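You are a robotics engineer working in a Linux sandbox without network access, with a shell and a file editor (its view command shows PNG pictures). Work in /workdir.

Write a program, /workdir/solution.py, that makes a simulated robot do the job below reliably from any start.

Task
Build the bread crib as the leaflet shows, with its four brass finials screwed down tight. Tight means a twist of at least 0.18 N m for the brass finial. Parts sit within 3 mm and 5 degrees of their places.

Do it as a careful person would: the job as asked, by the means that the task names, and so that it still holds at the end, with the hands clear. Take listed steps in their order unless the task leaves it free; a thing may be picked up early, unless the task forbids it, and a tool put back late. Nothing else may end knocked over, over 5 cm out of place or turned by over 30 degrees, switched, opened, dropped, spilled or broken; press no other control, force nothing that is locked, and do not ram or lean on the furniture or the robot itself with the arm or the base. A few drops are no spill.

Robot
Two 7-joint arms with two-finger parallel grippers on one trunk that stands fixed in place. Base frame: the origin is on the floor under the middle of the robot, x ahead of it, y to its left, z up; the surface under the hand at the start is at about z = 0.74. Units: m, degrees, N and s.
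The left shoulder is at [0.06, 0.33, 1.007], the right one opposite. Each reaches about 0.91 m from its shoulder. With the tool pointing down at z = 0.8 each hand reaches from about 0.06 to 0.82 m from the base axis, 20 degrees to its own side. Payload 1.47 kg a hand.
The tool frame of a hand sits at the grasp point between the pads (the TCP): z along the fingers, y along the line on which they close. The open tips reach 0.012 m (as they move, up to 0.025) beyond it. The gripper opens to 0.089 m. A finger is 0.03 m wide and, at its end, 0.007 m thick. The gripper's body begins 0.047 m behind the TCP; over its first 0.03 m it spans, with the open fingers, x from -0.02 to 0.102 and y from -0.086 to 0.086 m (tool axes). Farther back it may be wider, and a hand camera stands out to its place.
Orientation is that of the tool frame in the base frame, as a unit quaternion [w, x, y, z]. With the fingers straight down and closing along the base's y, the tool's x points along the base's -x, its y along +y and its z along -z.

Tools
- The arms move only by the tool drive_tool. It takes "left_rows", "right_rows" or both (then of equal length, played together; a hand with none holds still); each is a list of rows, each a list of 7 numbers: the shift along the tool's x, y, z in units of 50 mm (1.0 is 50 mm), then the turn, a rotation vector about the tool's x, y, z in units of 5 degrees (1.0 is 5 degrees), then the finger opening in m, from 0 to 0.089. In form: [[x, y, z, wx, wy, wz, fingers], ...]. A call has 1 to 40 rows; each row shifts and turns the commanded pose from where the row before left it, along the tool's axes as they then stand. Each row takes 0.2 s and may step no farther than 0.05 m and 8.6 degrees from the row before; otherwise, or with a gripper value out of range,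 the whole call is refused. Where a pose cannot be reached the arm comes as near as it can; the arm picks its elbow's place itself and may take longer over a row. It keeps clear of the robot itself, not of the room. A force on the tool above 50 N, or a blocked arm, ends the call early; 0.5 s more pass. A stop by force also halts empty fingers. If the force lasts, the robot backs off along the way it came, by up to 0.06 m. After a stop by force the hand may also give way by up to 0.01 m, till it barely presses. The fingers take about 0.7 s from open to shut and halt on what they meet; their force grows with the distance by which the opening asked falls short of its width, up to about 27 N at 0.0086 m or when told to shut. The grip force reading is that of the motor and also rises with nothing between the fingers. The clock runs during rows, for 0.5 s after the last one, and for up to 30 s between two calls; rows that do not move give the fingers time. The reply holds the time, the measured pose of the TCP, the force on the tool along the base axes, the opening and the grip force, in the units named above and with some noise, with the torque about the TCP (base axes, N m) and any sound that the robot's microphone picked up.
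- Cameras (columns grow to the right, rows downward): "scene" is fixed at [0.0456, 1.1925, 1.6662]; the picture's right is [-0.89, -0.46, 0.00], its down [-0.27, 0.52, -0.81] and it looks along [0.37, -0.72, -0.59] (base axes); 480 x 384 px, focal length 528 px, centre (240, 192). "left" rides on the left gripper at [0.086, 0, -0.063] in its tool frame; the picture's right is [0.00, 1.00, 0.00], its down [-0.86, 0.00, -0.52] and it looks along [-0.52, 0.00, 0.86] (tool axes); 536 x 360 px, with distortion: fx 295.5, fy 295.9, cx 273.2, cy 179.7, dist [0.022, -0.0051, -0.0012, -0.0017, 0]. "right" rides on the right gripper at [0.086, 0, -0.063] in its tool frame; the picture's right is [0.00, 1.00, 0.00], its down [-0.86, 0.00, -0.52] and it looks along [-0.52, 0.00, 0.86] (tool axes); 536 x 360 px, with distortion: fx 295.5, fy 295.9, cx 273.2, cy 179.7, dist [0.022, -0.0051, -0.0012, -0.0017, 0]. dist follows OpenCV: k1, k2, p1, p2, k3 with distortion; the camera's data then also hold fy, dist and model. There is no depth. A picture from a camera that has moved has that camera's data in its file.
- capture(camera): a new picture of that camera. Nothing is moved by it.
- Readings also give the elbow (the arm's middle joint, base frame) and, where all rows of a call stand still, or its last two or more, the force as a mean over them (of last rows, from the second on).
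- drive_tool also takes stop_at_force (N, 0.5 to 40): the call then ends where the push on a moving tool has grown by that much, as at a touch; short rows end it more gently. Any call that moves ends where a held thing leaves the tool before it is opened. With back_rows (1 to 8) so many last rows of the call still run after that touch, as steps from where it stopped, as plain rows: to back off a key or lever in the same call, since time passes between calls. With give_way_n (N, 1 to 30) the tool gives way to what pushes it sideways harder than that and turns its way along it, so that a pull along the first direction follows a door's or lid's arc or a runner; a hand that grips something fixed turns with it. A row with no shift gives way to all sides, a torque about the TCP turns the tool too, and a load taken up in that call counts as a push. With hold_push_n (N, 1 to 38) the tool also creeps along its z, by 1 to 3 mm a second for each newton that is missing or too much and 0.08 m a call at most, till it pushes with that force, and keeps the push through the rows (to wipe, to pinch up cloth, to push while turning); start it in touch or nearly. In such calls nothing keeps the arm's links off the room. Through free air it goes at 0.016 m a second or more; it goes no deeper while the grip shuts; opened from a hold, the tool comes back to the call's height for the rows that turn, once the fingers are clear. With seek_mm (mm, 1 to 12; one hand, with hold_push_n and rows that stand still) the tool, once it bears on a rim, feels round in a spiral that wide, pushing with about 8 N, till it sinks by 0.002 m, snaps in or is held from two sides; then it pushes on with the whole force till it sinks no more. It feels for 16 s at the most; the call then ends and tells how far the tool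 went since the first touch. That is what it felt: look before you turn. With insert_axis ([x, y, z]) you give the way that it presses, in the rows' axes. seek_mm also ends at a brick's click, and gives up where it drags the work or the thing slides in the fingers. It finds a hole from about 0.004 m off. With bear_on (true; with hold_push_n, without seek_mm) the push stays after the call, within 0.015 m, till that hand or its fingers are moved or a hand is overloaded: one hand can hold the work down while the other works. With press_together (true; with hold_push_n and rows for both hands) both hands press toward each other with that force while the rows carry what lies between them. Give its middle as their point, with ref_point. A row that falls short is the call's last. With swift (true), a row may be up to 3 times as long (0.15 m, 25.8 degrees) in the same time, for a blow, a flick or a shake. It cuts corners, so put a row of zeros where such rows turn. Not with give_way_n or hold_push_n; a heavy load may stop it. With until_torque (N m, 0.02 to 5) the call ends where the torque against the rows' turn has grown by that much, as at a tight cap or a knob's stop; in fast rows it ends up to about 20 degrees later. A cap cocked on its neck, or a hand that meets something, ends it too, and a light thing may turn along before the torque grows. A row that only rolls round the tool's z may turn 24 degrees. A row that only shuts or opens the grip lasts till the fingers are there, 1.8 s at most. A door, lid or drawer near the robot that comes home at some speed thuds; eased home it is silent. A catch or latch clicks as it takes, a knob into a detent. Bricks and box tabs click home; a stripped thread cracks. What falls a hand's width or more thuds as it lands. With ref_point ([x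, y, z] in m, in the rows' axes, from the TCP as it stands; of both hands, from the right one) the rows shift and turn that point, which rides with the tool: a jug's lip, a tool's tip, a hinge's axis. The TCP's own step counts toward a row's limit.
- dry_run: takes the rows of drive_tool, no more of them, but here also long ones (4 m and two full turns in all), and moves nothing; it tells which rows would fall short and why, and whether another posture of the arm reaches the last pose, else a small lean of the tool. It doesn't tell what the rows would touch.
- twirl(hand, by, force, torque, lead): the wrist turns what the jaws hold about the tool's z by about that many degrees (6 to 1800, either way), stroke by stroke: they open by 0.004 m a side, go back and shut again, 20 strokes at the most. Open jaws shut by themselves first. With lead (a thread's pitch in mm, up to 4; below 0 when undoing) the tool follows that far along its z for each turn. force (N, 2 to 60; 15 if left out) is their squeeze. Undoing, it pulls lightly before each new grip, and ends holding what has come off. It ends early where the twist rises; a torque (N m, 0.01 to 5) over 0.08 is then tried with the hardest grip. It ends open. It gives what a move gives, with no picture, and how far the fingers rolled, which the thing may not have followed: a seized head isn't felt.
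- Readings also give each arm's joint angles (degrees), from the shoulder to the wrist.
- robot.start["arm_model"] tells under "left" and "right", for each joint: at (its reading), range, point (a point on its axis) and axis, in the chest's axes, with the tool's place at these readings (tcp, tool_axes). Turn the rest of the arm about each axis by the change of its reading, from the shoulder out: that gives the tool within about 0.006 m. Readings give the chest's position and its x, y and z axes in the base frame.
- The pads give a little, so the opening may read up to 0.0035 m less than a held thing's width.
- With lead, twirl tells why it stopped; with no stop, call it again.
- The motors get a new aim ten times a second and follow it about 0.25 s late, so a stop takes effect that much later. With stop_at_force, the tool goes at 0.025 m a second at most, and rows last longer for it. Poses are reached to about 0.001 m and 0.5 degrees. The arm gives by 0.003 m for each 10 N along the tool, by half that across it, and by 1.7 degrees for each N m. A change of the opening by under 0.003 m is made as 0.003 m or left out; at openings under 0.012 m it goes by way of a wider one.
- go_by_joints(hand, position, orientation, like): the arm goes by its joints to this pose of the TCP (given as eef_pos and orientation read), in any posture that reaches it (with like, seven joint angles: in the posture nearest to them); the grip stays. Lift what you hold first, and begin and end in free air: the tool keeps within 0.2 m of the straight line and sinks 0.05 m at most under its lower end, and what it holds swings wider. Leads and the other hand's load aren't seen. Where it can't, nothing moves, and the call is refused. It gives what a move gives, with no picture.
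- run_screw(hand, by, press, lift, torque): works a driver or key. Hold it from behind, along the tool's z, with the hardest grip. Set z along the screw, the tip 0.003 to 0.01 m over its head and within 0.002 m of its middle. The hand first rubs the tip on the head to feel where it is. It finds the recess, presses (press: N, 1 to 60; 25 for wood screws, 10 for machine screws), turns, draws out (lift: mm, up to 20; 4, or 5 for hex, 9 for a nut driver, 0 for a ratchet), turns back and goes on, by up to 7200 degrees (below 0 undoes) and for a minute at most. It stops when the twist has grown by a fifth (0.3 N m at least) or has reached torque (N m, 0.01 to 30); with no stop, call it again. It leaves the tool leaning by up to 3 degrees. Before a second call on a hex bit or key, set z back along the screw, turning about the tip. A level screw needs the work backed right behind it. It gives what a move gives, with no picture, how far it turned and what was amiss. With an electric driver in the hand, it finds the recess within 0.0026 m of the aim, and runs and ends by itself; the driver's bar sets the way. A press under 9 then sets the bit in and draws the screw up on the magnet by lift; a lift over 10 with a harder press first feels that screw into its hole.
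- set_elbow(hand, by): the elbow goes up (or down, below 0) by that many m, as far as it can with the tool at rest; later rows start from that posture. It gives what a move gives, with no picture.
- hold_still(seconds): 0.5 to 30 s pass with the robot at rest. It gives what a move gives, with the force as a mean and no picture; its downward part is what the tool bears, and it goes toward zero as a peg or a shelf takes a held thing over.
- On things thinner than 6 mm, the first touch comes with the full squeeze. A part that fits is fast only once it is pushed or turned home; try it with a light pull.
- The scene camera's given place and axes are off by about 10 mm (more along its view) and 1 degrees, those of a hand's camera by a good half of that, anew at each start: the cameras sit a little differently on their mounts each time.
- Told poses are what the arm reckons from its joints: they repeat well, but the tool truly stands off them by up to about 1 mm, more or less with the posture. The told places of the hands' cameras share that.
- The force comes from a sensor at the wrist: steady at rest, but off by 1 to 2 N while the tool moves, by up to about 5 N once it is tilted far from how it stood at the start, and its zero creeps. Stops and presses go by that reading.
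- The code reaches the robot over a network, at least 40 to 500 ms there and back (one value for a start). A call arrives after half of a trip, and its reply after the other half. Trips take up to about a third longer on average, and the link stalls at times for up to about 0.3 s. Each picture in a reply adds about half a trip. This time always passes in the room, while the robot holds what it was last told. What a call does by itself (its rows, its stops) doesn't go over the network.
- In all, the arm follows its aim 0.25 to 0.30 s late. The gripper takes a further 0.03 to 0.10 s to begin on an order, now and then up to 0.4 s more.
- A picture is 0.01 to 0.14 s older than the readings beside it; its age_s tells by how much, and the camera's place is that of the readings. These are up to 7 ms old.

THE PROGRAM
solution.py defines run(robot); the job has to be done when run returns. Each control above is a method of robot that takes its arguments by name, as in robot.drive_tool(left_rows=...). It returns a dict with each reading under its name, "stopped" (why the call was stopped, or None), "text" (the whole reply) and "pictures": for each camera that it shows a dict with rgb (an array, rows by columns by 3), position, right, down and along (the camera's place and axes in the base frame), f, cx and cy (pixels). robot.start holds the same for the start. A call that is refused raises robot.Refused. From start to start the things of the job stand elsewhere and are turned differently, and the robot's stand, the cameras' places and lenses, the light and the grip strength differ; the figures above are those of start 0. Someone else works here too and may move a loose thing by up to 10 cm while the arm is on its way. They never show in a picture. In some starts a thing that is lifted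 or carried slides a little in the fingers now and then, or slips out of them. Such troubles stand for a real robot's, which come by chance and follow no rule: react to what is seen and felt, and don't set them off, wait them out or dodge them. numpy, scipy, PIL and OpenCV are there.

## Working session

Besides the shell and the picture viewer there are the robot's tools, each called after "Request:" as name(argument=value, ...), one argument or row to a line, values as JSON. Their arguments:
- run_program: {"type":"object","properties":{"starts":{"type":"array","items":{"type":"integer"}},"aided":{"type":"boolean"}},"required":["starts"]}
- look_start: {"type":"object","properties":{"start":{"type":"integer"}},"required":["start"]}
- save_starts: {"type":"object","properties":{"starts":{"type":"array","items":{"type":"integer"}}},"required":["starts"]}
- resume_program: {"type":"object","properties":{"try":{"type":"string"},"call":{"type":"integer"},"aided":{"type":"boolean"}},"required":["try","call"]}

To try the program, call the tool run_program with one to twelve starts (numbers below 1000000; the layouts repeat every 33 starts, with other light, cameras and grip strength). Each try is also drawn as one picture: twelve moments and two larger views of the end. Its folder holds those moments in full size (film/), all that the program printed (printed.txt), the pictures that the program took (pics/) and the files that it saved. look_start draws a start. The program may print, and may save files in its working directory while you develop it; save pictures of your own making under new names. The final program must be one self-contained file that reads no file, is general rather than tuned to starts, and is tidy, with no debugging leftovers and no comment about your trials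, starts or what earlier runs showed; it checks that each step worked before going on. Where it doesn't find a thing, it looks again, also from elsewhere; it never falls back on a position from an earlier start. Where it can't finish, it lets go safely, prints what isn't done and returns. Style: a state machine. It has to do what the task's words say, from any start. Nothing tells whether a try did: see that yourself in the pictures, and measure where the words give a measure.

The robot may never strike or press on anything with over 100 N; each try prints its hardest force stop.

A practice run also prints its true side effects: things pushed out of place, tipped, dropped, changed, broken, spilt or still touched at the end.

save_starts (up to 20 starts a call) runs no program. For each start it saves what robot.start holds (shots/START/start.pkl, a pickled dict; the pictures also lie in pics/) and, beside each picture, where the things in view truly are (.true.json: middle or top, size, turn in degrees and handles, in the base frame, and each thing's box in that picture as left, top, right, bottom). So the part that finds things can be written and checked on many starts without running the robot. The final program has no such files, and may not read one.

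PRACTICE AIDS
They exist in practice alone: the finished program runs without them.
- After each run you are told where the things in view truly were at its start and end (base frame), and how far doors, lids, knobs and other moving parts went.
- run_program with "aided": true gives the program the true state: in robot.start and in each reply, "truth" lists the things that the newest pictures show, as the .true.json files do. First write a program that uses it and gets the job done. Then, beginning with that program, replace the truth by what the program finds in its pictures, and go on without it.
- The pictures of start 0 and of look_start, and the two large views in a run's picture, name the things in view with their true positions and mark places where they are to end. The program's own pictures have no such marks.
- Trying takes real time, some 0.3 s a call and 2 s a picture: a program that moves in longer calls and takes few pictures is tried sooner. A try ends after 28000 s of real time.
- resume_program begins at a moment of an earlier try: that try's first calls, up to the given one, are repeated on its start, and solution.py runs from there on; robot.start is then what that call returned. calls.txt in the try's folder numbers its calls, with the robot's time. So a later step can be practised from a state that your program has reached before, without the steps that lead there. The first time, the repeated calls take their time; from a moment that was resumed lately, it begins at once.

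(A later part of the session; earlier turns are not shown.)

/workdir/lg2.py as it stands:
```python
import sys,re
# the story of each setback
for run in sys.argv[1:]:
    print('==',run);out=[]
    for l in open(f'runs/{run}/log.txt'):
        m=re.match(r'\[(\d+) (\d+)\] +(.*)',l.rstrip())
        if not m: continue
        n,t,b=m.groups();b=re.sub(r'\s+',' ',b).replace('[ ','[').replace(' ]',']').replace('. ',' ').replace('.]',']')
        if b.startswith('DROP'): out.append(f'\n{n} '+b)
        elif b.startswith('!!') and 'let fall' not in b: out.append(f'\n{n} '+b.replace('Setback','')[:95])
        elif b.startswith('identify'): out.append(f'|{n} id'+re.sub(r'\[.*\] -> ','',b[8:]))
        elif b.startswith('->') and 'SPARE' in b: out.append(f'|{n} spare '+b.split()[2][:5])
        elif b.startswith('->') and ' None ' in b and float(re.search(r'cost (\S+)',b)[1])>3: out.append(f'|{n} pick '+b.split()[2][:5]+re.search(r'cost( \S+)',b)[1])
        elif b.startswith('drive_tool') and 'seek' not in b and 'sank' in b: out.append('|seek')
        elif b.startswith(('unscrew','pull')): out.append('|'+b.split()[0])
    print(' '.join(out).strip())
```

Request:
run_program(
  starts=[78,84,92,101,105,113,120,127],
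  aided=true,
)

```text
start 78: the program ran to its end; ended at 1721 s after 574 calls; force stops 0; side effects: none; picture: runs/033_start78/film.png
truly, at the start (base frame, m): crib base middle [0.482, -0.002, 0.807], turned -19.0 degrees; ash spindle middle [0.564, 0.299, 0.804], turned -90.0 degrees; ash spindle middle [0.564, 0.253, 0.804], turned -90.0 degrees; ash spindle middle [0.564, 0.207, 0.804], turned -90.0 degrees; ash spindle middle [0.564, 0.161, 0.804], turned -90.0 degrees; ash spindle middle [0.616, 0.299, 0.804], turned -90.0 degrees; ash spindle middle [0.616, 0.253, 0.804], turned -90.0 degrees; ash spindle middle [0.616, 0.207, 0.804], turned -90.0 degrees; ash spindle middle [0.616, 0.161, 0.804], turned -90.0 degrees; turned post middle [0.672, -0.397, 0.782], turned -68.0 degrees; turned post middle [0.727, -0.209, 0.782], turned -82.0 degrees; turned post middle [0.484, -0.209, 0.782], turned 18.0 degrees; turned post middle [0.485, -0.275, 0.782], turned -169.0 degrees; long rail middle [0.69, 0.152, 0.748], turned 80.0 degrees; short rail middle [0.614, -0.27, 0.748], turned 43.0 degrees; long rail middle [0.758, 0.071, 0.748], turned -92.0 degrees
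truly, at the end (base frame, m): crib base middle [0.477, -0.004, 0.807], turned -20.0 degrees; ash spindle middle [0.495, 0.045, 0.804], turned -42.0 degrees; ash spindle middle [0.446, 0.063, 0.804], turned -72.0 degrees; ash spindle middle [0.379, 0.032, 0.804], turned -63.0 degrees; ash spindle middle [0.41, -0.035, 0.804], turned 108.0 degrees; ash spindle middle [0.508, -0.07, 0.804], turned -140.0 degrees; ash spindle middle [0.544, 0.027, 0.804], turned 89.0 degrees; ash spindle middle [0.459, -0.052, 0.804], turned -132.0 degrees; ash spindle middle [0.575, -0.04, 0.804], turned -150.0 degrees; turned post middle [0.362, -0.016, 0.806], turned 39.0 degrees; turned post middle [0.592, 0.009, 0.806], turned -53.0 degrees; turned post middle [0.556, -0.088, 0.806], turned 16.0 degrees; turned post middle [0.398, 0.08, 0.806], turned -59.0 degrees; long rail middle [0.46, -0.053, 0.856], turned 160.0 degrees; short rail middle [0.575, -0.04, 0.856], turned -110.0 degrees; long rail middle [0.495, 0.045, 0.856], turned -20.0 degrees
carry: let fall
carry: let fall
carry: let fall
carry: let fall
The crib is built and its finials are tight.
real 2675 cpu 318 sim 1720.9

start 84: the program ran to its end; ended at 2610 s after 842 calls; force stops 0; side effects: crib spindle5 on the floor; picture: runs/033_start84/film.png
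truly, at the start (base frame, m): crib base middle [0.64, 0.014, 0.807], turned -90.0 degrees; ash spindle middle [0.614, 0.349, 0.804], turned -90.0 degrees; ash spindle middle [0.614, 0.303, 0.804], turned -90.0 degrees; ash spindle middle [0.614, 0.257, 0.804], turned -90.0 degrees; ash spindle middle [0.614, 0.211, 0.804], turned -90.0 degrees; ash spindle middle [0.666, 0.349, 0.804], turned -90.0 degrees; ash spindle middle [0.666, 0.303, 0.804], turned -90.0 degrees; ash spindle middle [0.666, 0.257, 0.804], turned -90.0 degrees; ash spindle middle [0.666, 0.211, 0.804], turned -90.0 degrees; turned post middle [0.69, -0.428, 0.782], turned 180.0 degrees; turned post middle [0.896, -0.311, 0.782], turned 94.0 degrees; turned post middle [0.679, -0.314, 0.782], turned -157.0 degrees; turned post middle [0.512, -0.458, 0.782], turned -76.0 degrees; long rail middle [0.76, 0.094, 0.748], turned 91.0 degrees; short rail middle [0.756, -0.206, 0.748], turned -120.0 degrees; long rail middle [0.815, 0.155, 0.748], turned -88.0 degrees
truly, at the end (base frame, m): crib base middle [0.64, 0.014, 0.807], turned -90.0 degrees; ash spindle middle [0.588, -0.038, 0.804], turned 99.0 degrees; ash spindle middle [0.588, 0.014, 0.804], turned 150.0 degrees; ash spindle middle [0.588, 0.066, 0.804], turned 2.0 degrees; ash spindle middle [0.692, -0.038, 0.804], turned 141.0 degrees; ash spindle middle [0.692, 0.066, 0.804], turned -91.0 degrees; ash spindle middle [0.692, 0.014, 0.804], turned -81.0 degrees; ash spindle middle [0.64, 0.118, 0.804], turned -111.0 degrees; turned post middle [0.69, -0.428, 0.782], turned 180.0 degrees; turned post middle [0.896, -0.311, 0.782], turned 94.0 degrees; turned post middle [0.679, -0.314, 0.782], turned -157.0 degrees; turned post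 middle [0.512, -0.458, 0.782], turned -76.0 degrees; long rail middle [0.76, 0.094, 0.748], turned 91.0 degrees; short rail middle [0.756, -0.206, 0.748], turned -120.0 degrees; long rail middle [0.815, 0.155, 0.748], turned -88.0 degrees; short rail middle [0.517, -0.268, 0.748], turned 49.0 degrees
carry: let fall
carry: let fall
carry: let fall
shove: there is no way to bring a spindle to its place
shove: there is no way to bring a spindle to its place
shove: there is no way to bring a spindle to its place
shove: there is no way to bring a spindle to its place
shove: there is no way to bring a spindle to its place
choose: no spindle is in sight
shove: there is no way to bring a spindle to its place
Not done: 1 x spindle not seen in its place, 4 x post not seen in its place, 2 x long rail not seen in its place, 2 x short rail not seen in its place, 4 x finial not seen in its place
real 2591 cpu 535 sim 2609.3

start 92: the program ran to its end; ended at 2415 s after 818 calls; force stops 0; side effects: none; picture: runs/033_start92/film.png
truly, at the start (base frame, m): crib base middle [0.595, 0.0, 0.807], turned -90.0 degrees; ash spindle middle [0.564, 0.349, 0.804], turned -90.0 degrees; ash spindle middle [0.564, 0.303, 0.804], turned -90.0 degrees; ash spindle middle [0.564, 0.257, 0.804], turned -90.0 degrees; ash spindle middle [0.564, 0.211, 0.804], turned -90.0 degrees; ash spindle middle [0.616, 0.349, 0.804], turned -90.0 degrees; ash spindle middle [0.616, 0.303, 0.804], turned -90.0 degrees; ash spindle middle [0.616, 0.257, 0.804], turned -90.0 degrees; ash spindle middle [0.616, 0.211, 0.804], turned -90.0 degrees; turned post middle [0.458, 0.092, 0.782], turned -50.0 degrees; turned post middle [0.589, -0.29, 0.782], turned -18.0 degrees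; turned post middle [0.843, -0.191, 0.782], turned 85.0 degrees; turned post middle [0.437, -0.104, 0.782], turned -136.0 degrees; long rail middle [0.71, 0.16, 0.748], turned -95.0 degrees; short rail middle [0.516, -0.211, 0.748], turned 175.0 degrees; long rail middle [0.775, 0.17, 0.748], turned -91.0 degrees
truly, at the end (base frame, m): crib base middle [0.556, -0.011, 0.807], turned -104.0 degrees; ash spindle middle [0.606, -0.024, 0.804], turned -173.0 degrees; ash spindle middle [0.619, 0.026, 0.804], turned -44.0 degrees; ash spindle middle [0.53, -0.112, 0.804], turned -127.0 degrees; ash spindle middle [0.518, 0.052, 0.804], turned -104.0 degrees; ash spindle middle [0.551, 0.136, 0.763], turned -17.0 degrees; ash spindle middle [0.493, -0.049, 0.804], turned 143.0 degrees; ash spindle middle [0.505, 0.001, 0.804], turned 143.0 degrees; ash spindle middle [0.593, -0.075, 0.804], turned -31.0 degrees; turned post middle [0.632, 0.076, 0.806], turned 5.0 degrees; turned post middle [0.48, -0.1, 0.806], turned -108.0 degrees; turned post middle [0.532, 0.102, 0.806], turned 156.0 degrees; turned post middle [0.58, -0.125, 0.806], turned 139.0 degrees; long rail middle [0.606, -0.024, 0.856], turned -105.0 degrees; short rail middle [0.582, 0.089, 0.856], turned 166.0 degrees; long rail middle [0.506, 0.001, 0.856], turned -104.0 degrees
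carry: let fall
carry: let fall
align: something is in the way of the spindle
retry: the post does not go into its seat
retry: the post does not go into its seat
carry: let fall
carry: let fall
release: the finial is not where it was
The crib is built and its finials are tight.
real 3494 cpu 374 sim 2415.0

start 101: the program ran to its end; ended at 2133 s after 676 calls; force stops 0; side effects: none; picture: runs/033_start101/film.png
truly, at the start (base frame, m): crib base middle [0.51, 0.149, 0.807], turned -94.0 degrees; ash spindle middle [0.564, 0.449, 0.804], turned -90.0 degrees; ash spindle middle [0.564, 0.403, 0.804], turned -90.0 degrees; ash spindle middle [0.564, 0.357, 0.804], turned -90.0 degrees; ash spindle middle [0.564, 0.311, 0.804], turned -90.0 degrees; ash spindle middle [0.616, 0.449, 0.804], turned -90.0 degrees; ash spindle middle [0.616, 0.403, 0.804], turned -90.0 degrees; ash spindle middle [0.616, 0.357, 0.804], turned -90.0 degrees; ash spindle middle [0.616, 0.311, 0.804], turned -90.0 degrees; turned post middle [0.601, -0.113, 0.782], turned 99.0 degrees; turned post middle [0.729, 0.05, 0.782], turned 79.0 degrees; turned post middle [0.451, -0.066, 0.782], turned 64.0 degrees; turned post middle [0.587, -0.2, 0.782], turned -59.0 degrees; long rail middle [0.701, 0.295, 0.748], turned -85.0 degrees; short rail middle [0.659, 0.02, 0.748], turned -87.0 degrees; long rail middle [0.771, 0.278, 0.748], turned -90.0 degrees
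truly, at the end (base frame, m): crib base middle [0.511, 0.143, 0.807], turned -99.0 degrees; ash spindle middle [0.495, 0.04, 0.804], turned 169.0 degrees; ash spindle middle [0.459, 0.151, 0.804], turned -179.0 degrees; ash spindle middle [0.554, 0.083, 0.804], turned 140.0 degrees; ash spindle middle [0.451, 0.099, 0.804], turned 89.0 degrees; ash spindle middle [0.467, 0.202, 0.804], turned -8.0 degrees; turned post middle [0.546, 0.032, 0.806], turned 71.0 degrees; turned post middle [0.476, 0.253, 0.806], turned 151.0 degrees; turned post middle [0.444, 0.048, 0.806], turned -110.0 degrees; long rail middle [0.459, 0.151, 0.856], turned -99.0 degrees; short rail middle [0.494, 0.04, 0.856], turned -9.0 degrees; long rail middle [0.562, 0.135, 0.856], turned 81.0 degrees; short rail middle [0.527, 0.245, 0.856], turned -9.0 degrees; brass finial middle [0.444, 0.048, 0.884], turned -73.0 degrees; brass finial middle [0.546, 0.032, 0.884], turned 66.0 degrees
carry: let fall
carry: let fall
retry: the short rail does not go into its seat
carry: let fall
carry: let fall
The crib is built and its finials are tight.
real 3428 cpu 394 sim 2132.9

start 105: the program ran to its end; ended at 2632 s after 789 calls; force stops 0; side effects: none; picture: runs/033_start105/film.png
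truly, at the start (base frame, m): crib base middle [0.595, 0.0, 0.807], turned -90.0 degrees; ash spindle middle [0.564, 0.349, 0.804], turned -90.0 degrees; ash spindle middle [0.564, 0.303, 0.804], turned -90.0 degrees; ash spindle middle [0.564, 0.257, 0.804], turned -90.0 degrees; ash spindle middle [0.564, 0.211, 0.804], turned -90.0 degrees; ash spindle middle [0.616, 0.349, 0.804], turned -90.0 degrees; ash spindle middle [0.616, 0.303, 0.804], turned -90.0 degrees; ash spindle middle [0.616, 0.257, 0.804], turned -90.0 degrees; ash spindle middle [0.616, 0.211, 0.804], turned -90.0 degrees; turned post middle [0.69, -0.332, 0.782], turned -25.0 degrees; turned post middle [0.774, -0.343, 0.782], turned 100.0 degrees; turned post middle [0.409, -0.238, 0.782], turned -146.0 degrees; turned post middle [0.509, -0.475, 0.782], turned -122.0 degrees; long rail middle [0.6, 0.157, 0.748], turned 1.0 degrees; short rail middle [0.708, -0.092, 0.748], turned -91.0 degrees; long rail middle [0.797, 0.296, 0.748], turned 161.0 degrees
truly, at the end (base frame, m): crib base middle [0.596, 0.0, 0.807], turned -90.0 degrees; ash spindle middle [0.648, 0.0, 0.804], turned -160.0 degrees; ash spindle middle [0.648, 0.052, 0.804], turned -29.0 degrees; ash spindle middle [0.544, 0.052, 0.804], turned -154.0 degrees; ash spindle middle [0.596, -0.104, 0.804], turned 129.0 degrees; ash spindle middle [0.648, -0.052, 0.804], turned 147.0 degrees; ash spindle middle [0.544, -0.052, 0.804], turned 159.0 degrees; ash spindle middle [0.596, 0.104, 0.804], turned -60.0 degrees; ash spindle middle [0.544, 0.0, 0.804], turned 158.0 degrees; turned post middle [0.648, -0.104, 0.806], turned -67.0 degrees; turned post middle [0.544, -0.105, 0.806], turned 51.0 degrees; turned post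 middle [0.648, 0.103, 0.806], turned -44.0 degrees; turned post middle [0.544, 0.104, 0.806], turned 33.0 degrees; long rail middle [0.545, -0.001, 0.856], turned 90.0 degrees; short rail middle [0.597, 0.104, 0.856], turned 180.0 degrees; long rail middle [0.649, -0.001, 0.856], turned 90.0 degrees
carry: let fall
carry: let fall
align: the base is not where it was
carry: let fall
shove: there is no way to bring a short rail to its place
shove: there is no way to bring a short rail to its place
shove: there is no way to bring a short rail to its place
shove: there is no way to bring a short rail to its place
shove: there is no way to bring a short rail to its place
shove: there is no way to bring a short rail to its place
shove: there is no way to bring a short rail to its place
shove: there is no way to bring a short rail to its place
Not done: 1 x short rail not seen in its place, 4 x finial not seen in its place
real 4322 cpu 1272 sim 2632.2

start 113: the program ran to its end; ended at 1878 s after 663 calls; force stops 0; side effects: none; picture: runs/033_start113/film.png
truly, at the start (base frame, m): crib base middle [0.554, 0.205, 0.807], turned 161.0 degrees; ash spindle middle [0.614, 0.499, 0.804], turned -90.0 degrees; ash spindle middle [0.614, 0.453, 0.804], turned -90.0 degrees; ash spindle middle [0.614, 0.407, 0.804], turned -90.0 degrees; ash spindle middle [0.614, 0.361, 0.804], turned -90.0 degrees; ash spindle middle [0.666, 0.499, 0.804], turned -90.0 degrees; ash spindle middle [0.666, 0.453, 0.804], turned -90.0 degrees; ash spindle middle [0.666, 0.407, 0.804], turned -90.0 degrees; ash spindle middle [0.666, 0.361, 0.804], turned -90.0 degrees; turned post middle [0.454, -0.128, 0.782], turned -128.0 degrees; turned post middle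 [0.517, -0.122, 0.782], turned 121.0 degrees; turned post middle [0.657, -0.026, 0.782], turned -13.0 degrees; turned post middle [0.586, -0.16, 0.782], turned -87.0 degrees; long rail middle [0.757, 0.309, 0.748], turned -88.0 degrees; short rail middle [0.753, 0.085, 0.748], turned -91.0 degrees; long rail middle [0.815, 0.292, 0.748], turned -89.0 degrees
truly, at the end (base frame, m): crib base middle [0.554, 0.205, 0.807], turned 161.0 degrees; ash spindle middle [0.62, 0.238, 0.804], turned -130.0 degrees; ash spindle middle [0.57, 0.254, 0.804], turned -141.0 degrees; ash spindle middle [0.521, 0.271, 0.804], turned -20.0 degrees; ash spindle middle [0.488, 0.172, 0.804], turned 40.0 degrees; ash spindle middle [0.587, 0.139, 0.804], turned 161.0 degrees; ash spindle middle [0.537, 0.155, 0.804], turned 160.0 degrees; ash spindle middle [0.655, 0.173, 0.804], turned -109.0 degrees; ash spindle middle [0.455, 0.238, 0.804], turned -50.0 degrees; turned post middle [0.471, 0.287, 0.806], turned 41.0 degrees; turned post middle [0.636, 0.123, 0.806], turned 95.0 degrees; turned post middle [0.669, 0.221, 0.806], turned 39.0 degrees; turned post middle [0.439, 0.189, 0.806], turned -27.0 degrees; long rail middle [0.571, 0.254, 0.856], turned -19.0 degrees; short rail middle [0.753, 0.085, 0.748], turned -91.0 degrees; long rail middle [0.62, 0.167, 0.776], turned -21.0 degrees
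carry: let fall
carry: let fall
choose: no long rail is in sight
choose: no long rail is in sight
choose: no long rail is in sight
choose: no long rail is in sight
choose: no long rail is in sight
Not done: 1 x long rail not seen in its place, 2 x short rail not seen in its place, 4 x finial not seen in its place
real 2082 cpu 422 sim 1877.8

start 120: the program ran to its end; ended at 2184 s after 779 calls; force stops 0; side effects: none; picture: runs/033_start120/film.png
truly, at the start (base frame, m): crib base middle [0.653, 0.082, 0.807], turned -91.0 degrees; ash spindle middle [0.614, 0.399, 0.804], turned -90.0 degrees; ash spindle middle [0.614, 0.353, 0.804], turned -90.0 degrees; ash spindle middle [0.614, 0.307, 0.804], turned -90.0 degrees; ash spindle middle [0.614, 0.261, 0.804], turned -90.0 degrees; ash spindle middle [0.666, 0.399, 0.804], turned -90.0 degrees; ash spindle middle [0.666, 0.353, 0.804], turned -90.0 degrees; ash spindle middle [0.666, 0.307, 0.804], turned -90.0 degrees; ash spindle middle [0.666, 0.261, 0.804], turned -90.0 degrees; turned post middle [0.523, -0.19, 0.782], turned -2.0 degrees; turned post middle [0.504, 0.009, 0.782], turned -147.0 degrees; turned post middle [0.527, -0.106, 0.782], turned -34.0 degrees; turned post middle [0.645, -0.091, 0.782], turned 137.0 degrees; long rail middle [0.765, 0.191, 0.748], turned -87.0 degrees; short rail middle [0.82, -0.027, 0.748], turned 88.0 degrees; long rail middle [0.819, 0.195, 0.748], turned -87.0 degrees
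truly, at the end (base frame, m): crib base middle [0.641, 0.079, 0.807], turned -97.0 degrees; ash spindle middle [0.693, 0.073, 0.804], turned -158.0 degrees; ash spindle middle [0.584, 0.033, 0.804], turned 112.0 degrees; ash spindle middle [0.596, 0.137, 0.804], turned -8.0 degrees; ash spindle middle [0.699, 0.125, 0.804], turned -142.0 degrees; ash spindle middle [0.59, 0.085, 0.804], turned -32.0 degrees; ash spindle middle [0.629, -0.024, 0.804], turned 172.0 degrees; ash spindle middle [0.653, 0.182, 0.804], turned -59.0 degrees; ash spindle middle [0.687, 0.021, 0.804], turned -137.0 degrees; turned post middle [0.705, 0.176, 0.806], turned 65.0 degrees; turned post middle [0.602, 0.188, 0.806], turned -117.0 degrees; turned post middle [0.578, -0.018, 0.806], turned -139.0 degrees; turned post middle [0.681, -0.03, 0.806], turned -96.0 degrees; long rail middle [0.59, 0.085, 0.856], turned 83.0 degrees; short rail middle [0.654, 0.182, 0.856], turned -7.0 degrees; long rail middle [0.693, 0.073, 0.856], turned -97.0 degrees
carry: let fall
carry: let fall
carry: let fall
carry: let fall
The crib is built and its finials are tight.
real 3191 cpu 458 sim 2183.6

start 127: the program ran to its end; ended at 1759 s after 616 calls; force stops 0; side effects: none; picture: runs/033_start127/film.png
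truly, at the start (base frame, m): crib base middle [0.562, 0.04, 0.807], turned 161.0 degrees; ash spindle middle [0.614, 0.349, 0.804], turned -90.0 degrees; ash spindle middle [0.614, 0.303, 0.804], turned -90.0 degrees; ash spindle middle [0.614, 0.257, 0.804], turned -90.0 degrees; ash spindle middle [0.614, 0.211, 0.804], turned -90.0 degrees; ash spindle middle [0.666, 0.349, 0.804], turned -90.0 degrees; ash spindle middle [0.666, 0.303, 0.804], turned -90.0 degrees; ash spindle middle [0.666, 0.257, 0.804], turned -90.0 degrees; ash spindle middle [0.666, 0.211, 0.804], turned -90.0 degrees; turned post middle [0.814, -0.028, 0.782], turned -10.0 degrees; turned post middle [0.614, -0.304, 0.782], turned -21.0 degrees; turned post middle [0.479, -0.106, 0.782], turned 68.0 degrees; turned post middle [0.545, -0.497, 0.782], turned 10.0 degrees; long rail middle [0.756, 0.222, 0.748], turned 88.0 degrees; short rail middle [0.795, -0.14, 0.748], turned -114.0 degrees; long rail middle [0.818, 0.159, 0.748], turned -92.0 degrees
truly, at the end (base frame, m): crib base middle [0.562, 0.041, 0.807], turned 163.0 degrees; ash spindle middle [0.627, 0.075, 0.804], turned -137.0 degrees; ash spindle middle [0.661, 0.01, 0.804], turned -107.0 degrees; ash spindle middle [0.496, 0.007, 0.804], turned 111.0 degrees; ash spindle middle [0.528, 0.106, 0.804], turned -68.0 degrees; ash spindle middle [0.596, -0.024, 0.804], turned 150.0 degrees; ash spindle middle [0.577, 0.09, 0.804], turned -92.0 degrees; ash spindle middle [0.546, -0.009, 0.804], turned -137.0 degrees; turned post middle [0.447, 0.023, 0.806], turned 113.0 degrees; turned post middle [0.677, 0.06, 0.806], turned 123.0 degrees; turned post middle [0.645, -0.04, 0.806], turned -16.0 degrees; long rail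 middle [0.578, 0.09, 0.856], turned 163.0 degrees; short rail middle [0.463, 0.071, 0.856], turned -108.0 degrees; long rail middle [0.546, -0.009, 0.856], turned -17.0 degrees; short rail middle [0.661, 0.01, 0.856], turned -107.0 degrees; brass finial middle [0.676, 0.059, 0.884], turned -174.0 degrees
carry: let fall
carry: let fall
carry: let fall
carry: let fall
The crib is built and its finials are tight.
real 2566 cpu 380 sim 1758.8
```

```bash
cd /workdir && python lg2.py 033_start92 033_start84 033_start101 033_start105 033_start113 | cut -c1-420
```

```text
== 033_start92
75 DROP spindle 11 28 [639.6 250.3 1024.9] |114 id spindle 0.93 [640.3 250.1 799.1] lean 0 yaw 27 |114 id spindle 0.32 [863.5 262.8 796.5] lean 54 yaw -157 
186 DROP spindle 18 26 [582.3 112.3 1025.1] |226 id spindle 0.90 [582.5 112.7 823.1] lean 0 yaw 10 |226 id spindle 0.00 [977.1 389.9 833] lean 66 yaw -142 
236 !! align ('something is in the way of the spindle') |238 spare spind |278 id spindle 1.04 [459.5 259.9 799] lean 0 yaw 164 |278 id spindle 0.61 [459.3 259.9 843.3] lean 0 yaw -168 
379 !! retry ('the post does not go into its seat') |381 spare post |421 id post 1.04 [422.4 162 782.1] lean 0 yaw -1 |421 id post 0.39 [422.4 162.2 842.1] lean 0 yaw 102 
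462 !! retry ('the post does not go into its seat') |464 spare post |505 id post 1.04 [420.8 162.1 782.1] lean 0 yaw 13 |505 id post 0.38 [420.7 162.2 841.6] lean 0 yaw 122 |seek 
600 DROP finial 9 32 [678.1 -310.8 939.6] |641 id finial 0.80 [731.1 -114.2 752.8] lean 90 yaw -100 
660 DROP finial 13 32 [603.4 -331.4 938.4] |699 id finial 1.22 [639.4 -299.1 755] lean 180 yaw -86 |711 pick finia 3.8 |718 spare finia |739 pick finia 6.9 |746 spare finia 
753 !! release ('the finial is not where it was') |790 id finial 0.84 [350.5 -158 752.8] lean 90 yaw -91 |790 id finial 0.25 [149.1 -465.4 752.8] lean 90 yaw -7 |790 pick finia 3.6 |798 spare finia
== 033_start84
86 DROP spindle 5 14 [665.5 303.5 1026.2] |125 id spindle 0.82 [662.6 299.4 804.2] lean 6 yaw -134 |125 id spindle 0.05 [981.7 725.6 812] lean 58 yaw -143 
171 DROP spindle 7 20 [662.7 268.9 1025.3] |212 id spindle -0.25 [349.9 -600.4 734] lean 90 yaw -0 |212 id spindle -0.21 [478.4 -600.5 733.6] lean 90 yaw -0 |224 id spindle 0.29 [452.8 -602.5 746] lean 90 yaw 0 |224 id spindle 0.13 [383.1 -601.8 742.4] lean 90 yaw -0 |237 id spindle -0.28 [376.9 -599.6 732] lean 90 yaw -0 |237 id spindle -0.24 [311.6 -599.5 732.3] lean 90 yaw 0 |248 id spindle 0.17 [708.1 79.5 757.3]
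268 DROP spindle 16 19 [614.9 -74.6 1022.8] |306 id spindle 1.00 [618 -75.2 823] lean 1 yaw 26 |306 id spindle 0.54 [618.3 -75 870.6] lean 0 yaw 34 |321 id spindle -0.13 [323.8 -601.1 736.9] lean 90 yaw 0 |321 id spindle -0.15 [380.6 -601.1 736.7] lean 90 yaw -0 |333 id spindle 0.18 [456.6 -601.1 746] lean 90 yaw 0 |333 id spindle 0.18 [953.4 -655.1 780] lean 67 yaw -163 |348 id spindle 0.09 [1015.2 723.6 780] lean 7
359 !! shove ('there is no way to bring a spindle to its place') |398 id spindle -0.18 [414.7 -600.4 733.7] lean 90 yaw -0 |398 id spindle -0.19 [489.1 -600.4 733.5] lean 90 yaw -0 |413 id spindle -0.19 [368.6 -600.6 734.1] lean 90 yaw -0 |413 id spindle -0.15 [462.4 -600.8 734.1] lean 90 yaw -0 |425 id spindle 0.39 [1011 657.2 787.8] lean 90 yaw -90 |425 id spindle 0.11 [1012.7 709.3 786.4] lean 90 yaw 90 |436 id sp
436 !! shove ('there is no way to bring a spindle to its place') |476 id spindle 0.19 [1010.3 734.7 780.8] lean 74 yaw 114 |476 id spindle 0.22 [976.3 688.9 804.3] lean 55 yaw 177 |487 id spindle 0.10 [991 714.7 784.1] lean 65 yaw -142 |487 id spindle 0.06 [686 602.7 739.6] lean 90 yaw 0 |501 id spindle 0.15 [554.9 599.9 750.5] lean 90 yaw 0 |501 id spindle 0.02 [562.6 621.1 809] lean 26 yaw 148 |513 id spindle 0.29 
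513 !! shove ('there is no way to bring a spindle to its place') |554 id spindle -0.19 [441.5 -600.9 735.1] lean 90 yaw -0 |554 id spindle -0.18 [374.3 -600.6 734.6] lean 90 yaw -0 |566 id spindle 0.09 [976.7 -654.1 769.4] lean 67 yaw -160 |566 id spindle 0.19 [508.7 -601 745.9] lean 90 yaw 0 |580 id spindle 0.13 [1013.3 725.7 781.4] lean 76 yaw 110 |580 id spindle -0.10 [688.3 602.7 738.4] lean 90 yaw 0 |592 id spin
592 !! shove ('there is no way to bring a spindle to its place') |632 id spindle -0.08 [417 -600.7 735.2] lean 90 yaw -0 |632 id spindle -0.05 [490.7 -601 736.1] lean 90 yaw -0 |647 id spindle -0.26 [358.9 -600.3 733.4] lean 90 yaw -0 |647 id spindle -0.23 [431.9 -600.5 733.5] lean 90 yaw -0 |660 id spindle 0.17 [993.7 617.8 798.4] lean 55 yaw 162 |660 id spindle 0.29 [1042.3 664.4 766.1] lean 90 yaw 96 |672 id spind
672 !! shove ('there is no way to bring a spindle to its place') |711 id spindle 0.24 [1002.5 733.6 784.9] lean 68 yaw 127 |711 id spindle 0.28 [965.6 691.2 809.9] lean 56 yaw -178 |722 id spindle 0.10 [568.7 599.3 752.7] lean 90 yaw 0 |722 id spindle 0.09 [541.3 610.9 806.1] lean 90 yaw 0 |734 id spindle 0.11 [1041.6 711 764.8] lean 90 yaw 90 |734 id spindle 0.08 [993.6 675.9 802.6] lean 54 yaw -159 |746 id spindle 
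762 !! choose ('no spindle is in sight') |801 id spindle -0.23 [416.9 -600.4 733.1] lean 90 yaw -0 |801 id spindle -0.19 [323.6 -600.4 734.1] lean 90 yaw -0 |813 id spindle 0.08 [420.5 -601.8 739.8] lean 90 yaw -0 |813 id spindle -0.01 [320.8 -601.7 739.7] lean 90 yaw -0 |827 id spindle 0.17 [991 617 800.9] lean 55 yaw 163 |827 id spindle 0.29 [1035.1 665.3 772] lean 90 yaw 97 |839 id spindle 0.39 [707.8 79.2 758.2] 
839 !! shove ('there is no way to bring a spindle to its place')
== 033_start101
127 DROP spindle 9 14 [568.9 301.1 1027.1] |166 id spindle 0.92 [560.7 315.4 804] lean 6 yaw 136 |166 id spindle 0.84 [630.8 287.8 750.4] lean 90 yaw 178 |177 id spindle 0.83 [630.6 287.7 749.8] lean 90 yaw 178 |177 id spindle 0.05 [901.2 727.5 822.1] lean 76 yaw -109 |210 spare spind |218 pick spind 3.6 
296 DROP long rail 5 15 [701.1 294.9 938.1] |336 id long rail 0.96 [702.5 296.1 748] lean 0 yaw 91 |336 id long rail 0.49 [701.3 348 748] lean 0 yaw 91 |336 id long rail 0.96 [702.5 296.1 748] lean 0 yaw 91 |336 id long rail 0.42 [704.8 192.1 748] lean 0 yaw 91 |389 pick short 3.4 |seek 
416 !! retry ('the short rail does not go into its seat') |419 spare short |461 id short rail 1.01 [556.4 -179.5 747.9] lean 0 yaw 0 |461 id short rail 0.29 [611.4 -179.3 747.9] lean 0 yaw -180 |461 id short rail 1.01 [556.4 -179.5 747.9] lean 0 yaw 0 |seek 
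513 DROP finial 28 34 [580.6 4.8 937.7] |556 id finial 0.96 [658.2 -68.7 754] lean 0 yaw -82 |562 spare finia 
592 DROP finial 30 34 [575.6 21.6 941.2] |631 id finial 0.90 [702.7 155.2 752.8] lean 90 yaw -145 |631 id finial 0.08 [1016 192 754] lean 0 yaw 0 |637 spare finia |644 pick finia 3.6 |652 spare finia
== 033_start105
115 DROP spindle 7 20 [571.9 231.1 1023.5] |154 id spindle 0.99 [573.4 229.9 825] lean 0 yaw -111 |154 id spindle 0.05 [1012.4 674.2 742.4] lean 90 yaw 90 
189 DROP spindle 4 14 [573.3 229.2 996.8] |229 id spindle 1.06 [673.2 204 746] lean 90 yaw -160 |229 id spindle 0.32 [990.3 578.9 765.1] lean 71 yaw -115 |250 spare spind |257 pick spind 3.6 
268 !! align ('the base is not where it was') |270 spare spind |311 id spindle 1.07 [420.3 -0.1 799.1] lean 0 yaw -87 |311 id spindle 0.31 [173.3 284.4 845.4] lean 66 yaw -59 |401 pick long 10.0 |409 spare long 
440 DROP short rail 16 25 [649.3 -130.5 944.2] |480 id short rail 0.99 [710.4 -151.3 764.4] lean 180 yaw 175 |480 id short rail 0.15 [653.5 -139.2 812] lean 88 yaw 163 |480 id short rail -2.60 [647.7 -119.8 738.5] lean 70 yaw -86 |480 id short rail -0.32 [653.2 -148.3 801.4] lean 68 yaw -99 |486 spare short |493 pick short 7.4 |500 spare short 
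524 !! shove ('there is no way to bring a short rail to its place') |561 id short rail 0.92 [421.8 -3 748] lean 180 yaw 90 |561 id short rail -0.18 [416.6 -2.2 799.6] lean 123 yaw -99 |561 id short rail 0.92 [421.8 -3 748] lean 180 yaw 90 
561 !! shove ('there is no way to bring a short rail to its place') |598 id short rail 0.93 [421.9 -2.9 748] lean 180 yaw 90 |598 id short rail -0.09 [416.7 -6.5 799.3] lean 127 yaw -97 |598 id short rail 0.94 [421.9 -2.9 748] lean 180 yaw 90 
598 !! shove ('there is no way to bring a short rail to its place') |637 id short rail 0.89 [422 -2.8 748] lean 180 yaw 90 |637 id short rail -0.06 [417.1 -4.3 802.4] lean 123 yaw -97 |637 id short rail 0.90 [422 -2.8 748] lean 180 yaw 90 
637 !! shove ('there is no way to bring a short rail to its place') |674 id short rail 0.94 [421.8 -3 747.9] lean 180 yaw 90 |674 id short rail -0.06 [416.2 -5.8 804.8] lean 120 yaw -99 |674 id short rail 0.93 [421.8 -3 747.9] lean 180 yaw 90 
674 !! shove ('there is no way to bring a short rail to its place') |712 id short rail 0.94 [421.9 -3 748] lean 180 yaw 90 |712 id short rail 0.14 [416.6 -13.3 804.2] lean 127 yaw -97 |712 id short rail 0.92 [421.9 -3 748] lean 180 yaw 90 
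712 !! shove ('there is no way to bring a short rail to its place') |749 id short rail 0.93 [421.9 -3 748] lean 180 yaw 90 |749 id short rail -0.15 [417.5 -3.2 799.3] lean 124 yaw -97 |749 id short rail 0.94 [421.9 -3 747.9] lean 180 yaw 90 
749 !! shove ('there is no way to bring a short rail to its place') |786 id short rail 0.93 [422 -3 748] lean 180 yaw 90 |786 id short rail 0.01 [416.1 -5.2 805.4] lean 122 yaw -98 |786 id short rail 0.93 [422 -3 748] lean 180 yaw 90 
786 !! shove ('there is no way to bring a short rail to its place')
== 033_start113
211 DROP post 18 26 [516 79.7 994.6] |252 id post 1.01 [548.7 -43.7 752.7] lean 90 yaw -108 |252 id post 0.26 [536.8 -73.8 794.7] lean 0 yaw -179 |252 pick post 3.6 |seek 
291 DROP long rail 17 23 [604.1 192 947] |330 id long rail -0.28 [882.6 41.3 824.9] lean 89 yaw 140 |330 id long rail -2.77 [691.9 143 786.5] lean 83 yaw 134 |330 id long rail -1.70 [643.8 147.1 814.6] lean 92 yaw 97 |330 id long rail -1.94 [515.4 199.7 785.2] lean 135 yaw -55 |342 id long rail 0.31 [913.8 25.1 825.3] lean 40 yaw 149 |342 id long rail -0.96 [668.4 137.1 821.1] lean 113 yaw -171 |354 id long rail 0.16
367 !! choose ('no long rail is in sight') |405 id long rail -0.14 [922.6 20 813.9] lean 56 yaw 144 |405 id long rail -1.02 [665.8 135.1 818.9] lean 98 yaw -174 |417 id long rail -1.55 [690.1 137.2 802.3] lean 70 yaw -178 |417 id long rail -0.86 [895.7 31.7 807.1] lean 84 yaw 138 |417 id long rail -1.37 [530.5 182 808.1] lean 51 yaw -53 |417 id long rail -2.22 [636.7 141.7 807.8] lean 90 yaw -147 |429 id long rail 0.
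442 !! choose ('no long rail is in sight') |479 id long rail -0.43 [885.5 39.6 823] lean 62 yaw 137 |479 id long rail -2.15 [918.8 7 778.7] lean 58 yaw 132 |479 id long rail -1.47 [534.2 182.8 805.9] lean 51 yaw -46 |479 id long rail -2.62 [638.9 145.1 793] lean 71 yaw 92 |491 id long rail -0.13 [921.3 17.9 811.2] lean 89 yaw 142 |491 id long rail -0.84 [662.8 134.9 825.1] lean 83 yaw -174 |503 id long rail 0.20 [909
516 !! choose ('no long rail is in sight') |554 id long rail -0.06 [892.8 34.4 823.1] lean 118 yaw 133 |554 id long rail -2.76 [690.7 143 786.6] lean 92 yaw 137 |554 id long rail -2.69 [640.2 145.6 792.1] lean 72 yaw 98 |554 id long rail -1.20 [528.4 183.8 803.9] lean 89 yaw -45 |565 id long rail -1.76 [692.1 136.8 799.2] lean 112 yaw -173 |565 id long rail -1.01 [893.6 21.4 807.3] lean 114 yaw 139 |577 id long rail 
590 !! choose ('no long rail is in sight') |627 id long rail -0.33 [914.1 19.5 814.8] lean 95 yaw 146 |627 id long rail -0.95 [670.8 138.7 825.2] lean 122 yaw -174 |638 id long rail -1.68 [692.9 137.3 799.6] lean 110 yaw -178 |638 id long rail -0.33 [885 40.9 823.3] lean 90 yaw 137 |638 id long rail -1.51 [529.3 182 807.1] lean 89 yaw -51 |638 id long rail -3.56 [503.8 210.1 754.4] lean 52 yaw -42 |650 id long rail 0
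663 !! choose ('no long rail is in sight')
```

View /workdir/runs/033_start92/film.png

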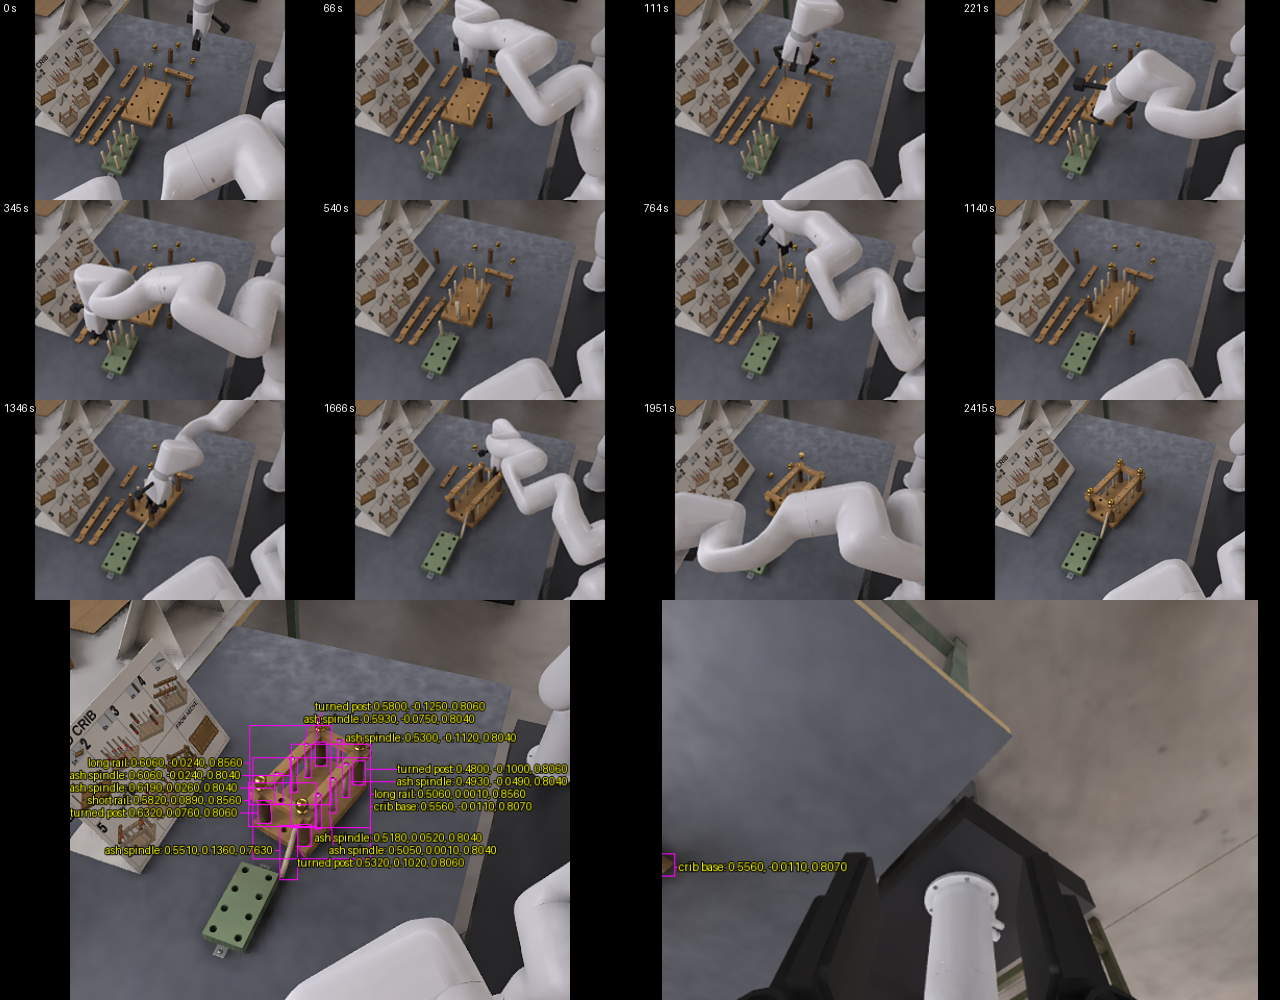

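```bash
cd /workdir && awk -F'[][ ]' '$2>=226 && $2<=305' runs/033_start92/log.txt | grep -v "^\[2[5-7][0-9] .*fit  " | cut -c1-230 | head -120
```

```text
[226 597]     fit  spindle 0.83 [0.1 0.  0.1] [-0.   0.1 -0.1]
[226 597]     fit  spindle 0.82 [-0.  -0.   0.1] [-0.   0.1 -0.2]
[226 597]     identify spindle 0.90 [584. 114. 821.] -> [582.5 112.7 823.1] lean 0 yaw 10
[226 597]     identify spindle 0.00 [977. 390. 833.] -> [977.1 389.9 833. ] lean 66 yaw -142
[226 597]      [('base', 594, 0, 0), ('leaflet', 902, 75, 0), ('rack', 590, 281, 0), ('spindle', 616, 211, 0), ('long rail', 775, 170, 0), ('long rail', 709, 160, 0), ('short rail', 515, -212, 0), ('short rail', 738, -111, 0), ('p
[226 597]     -> left spindle cost 0.6 open 0.032 [583. 113. 879.] [-8.9 -0.1 -0.2] None cpu 2
[228 610]     fit  spindle 1.00 [-0.  -0.3  0. ] [ 0. -0.  0.]
[229 614]     lower False h 0.0 e [-0.5  0.3  0. ] [ 0.1 -0.1 -0.1] F [0.3, -0.3, -0.2] J [21, -2]
[231 615]     fit held spindle 0.00 [ 0. -0.  0.] [0. 0. 0.]
[232 618]     tug idle -0.5 before 0.0 now [0.4, -0.2, -0.6] z 909.0
[232 618] carry left w 0.0115
[234 624]     -> left spindle cost 0.2 open 0.032 [646. -52. 860.] [-87.  -0.   0.] crib cpu 0
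[235 624]     fit held spindle 0.03 [-0.  -0.2 -1.9] [-0.1  0.   0. ]
[235 624]     fit  base 0.75 [0.6 0.1 0. ] [-0.  -0.  -0.1]
[236 631]     lower True h 35.8 e [ 0.4 -0.6  0. ] [-0.4 -0.3  0.2] F [0.2, -0.5, 0.0] J [16, -82]
[236 631] !! align Setback('something is in the way of the spindle')
[236 631] recover left w 0.0120
[237 632] carry left w 0.0120
[238 639]     -> left spindle cost -0.1 open 0.032 [460. 260. 857.] [-0.1 -0.1 -0. ] SPARE cpu 0
[239 646]     lower True h 16.8 e [0.9 0.  0. ] [0.1 0.1 0.2] F [0.1, -0.6, 0.5] J [4, 0]
[239 646] release left w 0.0115
[241 649] survey left w 0.0320
[278 739]     identify spindle 1.04 [461. 261. 800.] -> [459.5 259.9 799. ] lean 0 yaw 164
[278 739]     identify spindle 0.61 [458. 261. 860.] -> [459.3 259.9 843.3] lean 0 yaw -168
[278 739]      [('base', 594, 0, 0), ('leaflet', 902, 75, 0), ('rack', 590, 281, 0), ('spindle', 615, 211, 0), ('long rail', 775, 170, 0), ('long rail', 709, 160, 0), ('short rail', 516, -212, 0), ('short rail', 738, -111, 0), ('p
[278 739]     -> left spindle cost 0.5 open 0.032 [459. 260. 855.] [-20.7  -0.    0.3] None cpu 2
[280 752]     fit  spindle 0.53 [-0.2 -0.1  0. ] [ 0.  -0.  -0.1]
[281 757]     lower False h 0.8 e [ 0.8 -0.4  0.8] [0.  0.1 0.2] F [0.1, -0.3, 0.0] J [13, -21]
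[283 758]     fit held spindle 0.18 [-2.6  0.3 -0. ] [0.1 0.4 0. ]
[283 758] carry left w 0.0120
[284 764]     -> left spindle cost 0.4 open 0.032 [645. -53. 861.] [93.2 -0.4  0. ] crib cpu 0
[285 764]     fit held spindle 0.13 [-0.  -0.3 -2.9] [-0.1 -0.   0. ]
[285 764]     fit  base 0.84 [ 0.3 -0.5 -0. ] [-0.   0.  -0.1]
[286 772]     lower False h 28.8 e [-0.3  0.4 -0.2] [-0.1 -0.  -0.2] F [-0.1, -0.6, -0.5] J [12, 96]
[287 772]     fit held spindle 0.00 [-0.   0.4 -0.3] [ 0.1  0.2 -0. ]
[287 772]     fit  base 0.83 [-0.1  0.3  0.1] [-0.   0.   0.1]
[288 776]     lower True h 16.0 e [ 0.4 -0.1  0. ] [ 0.1 -0.1  0.3] F [0.0, -0.4, 0.4] J [12, 97]
[289 793]     drive_tool None [] {}
[290 795]     lower True h 12.5 e [-0.3 -0.9  0. ] [-0.2  0.   1.1] F [-0.3, -0.2, 1.0] J [10, 97]
[290 795] retry left w 0.0120
[290 795] carry left w 0.0120
[292 804]     -> left spindle cost 0.4 open 0.032 [546.  53. 864.] [-90.3   0.5   0.1] crib cpu 0
[293 804]     fit held spindle 0.74 [-3.2  0.2 -1.5] [-0.2  2.9  0. ]
[293 804]     fit  base 0.77 [-2.2  0.7 -0. ] [ 0.  -0.  -0.2]
[294 811]     lower False h 27.0 e [-0.6  0.6 -2. ] [-0.  -0.1 -0. ] F [0.1, -0.6, -0.4] J [14, -83]
[295 811]     fit held spindle 0.27 [-1.7 -0.1  1.1] [-0.1  1.5  0. ]
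[295 811]     fit  base 0.74 [ 0.1  0.  -0. ] [-0.  -0.   0.1]
[296 815]     lower True h 14.8 e [0.9 0.8 0. ] [-0.1 -0.2 -0.1] F [-0.2, -0.3, 0.1] J [13, -82]
[297 832]     drive_tool None [] {}
[298 834]     lower True h 10.9 e [ 0.  -0.2  0. ] [0.1 0.1 0.6] F [-0.2, -0.5, -0.4] J [14, -81]
[298 834] retry left w 0.0120
[298 834] carry left w 0.0120
[299 837]     -> left spindle cost 0.7 open 0.032 [548.  59. 865.] [-81.1   4.8  -1. ] crib cpu 0
[300 837]     fit held spindle 0.86 [0.1 0.  0.7] [ 0.1 -0.1  0. ]
[300 837]     fit  base 0.69 [-3.3 -1.7 -0. ] [-0. -0. -0.]
[301 844]     lower False h 27.5 e [-0.1 -0.1 -1.5] [-0.   0.4  0.7] F [0.1, -0.4, -0.4] J [14, -72]
[302 844]     fit held spindle 0.35 [-1.5  0.2  1.2] [ 0.1  1.2 -0. ]
[302 844]     fit  base 0.69 [0.  0.1 0. ] [ 0. -0.  0.]
[303 849]     lower True h 12.2 e [-0.2 -0.5  0. ] [0.2 0.2 0.7] F [-0.2, -0.4, 0.1] J [14, -70]
[304 866]     drive_tool None [] {}
[305 868]     lower True h 8.9 e [ 0.  -0.5  0. ] [0.2 0.2 0.1] F [-0.2, -0.5, -0.2] J [14, -70]
[305 868] release left w 0.0120
```

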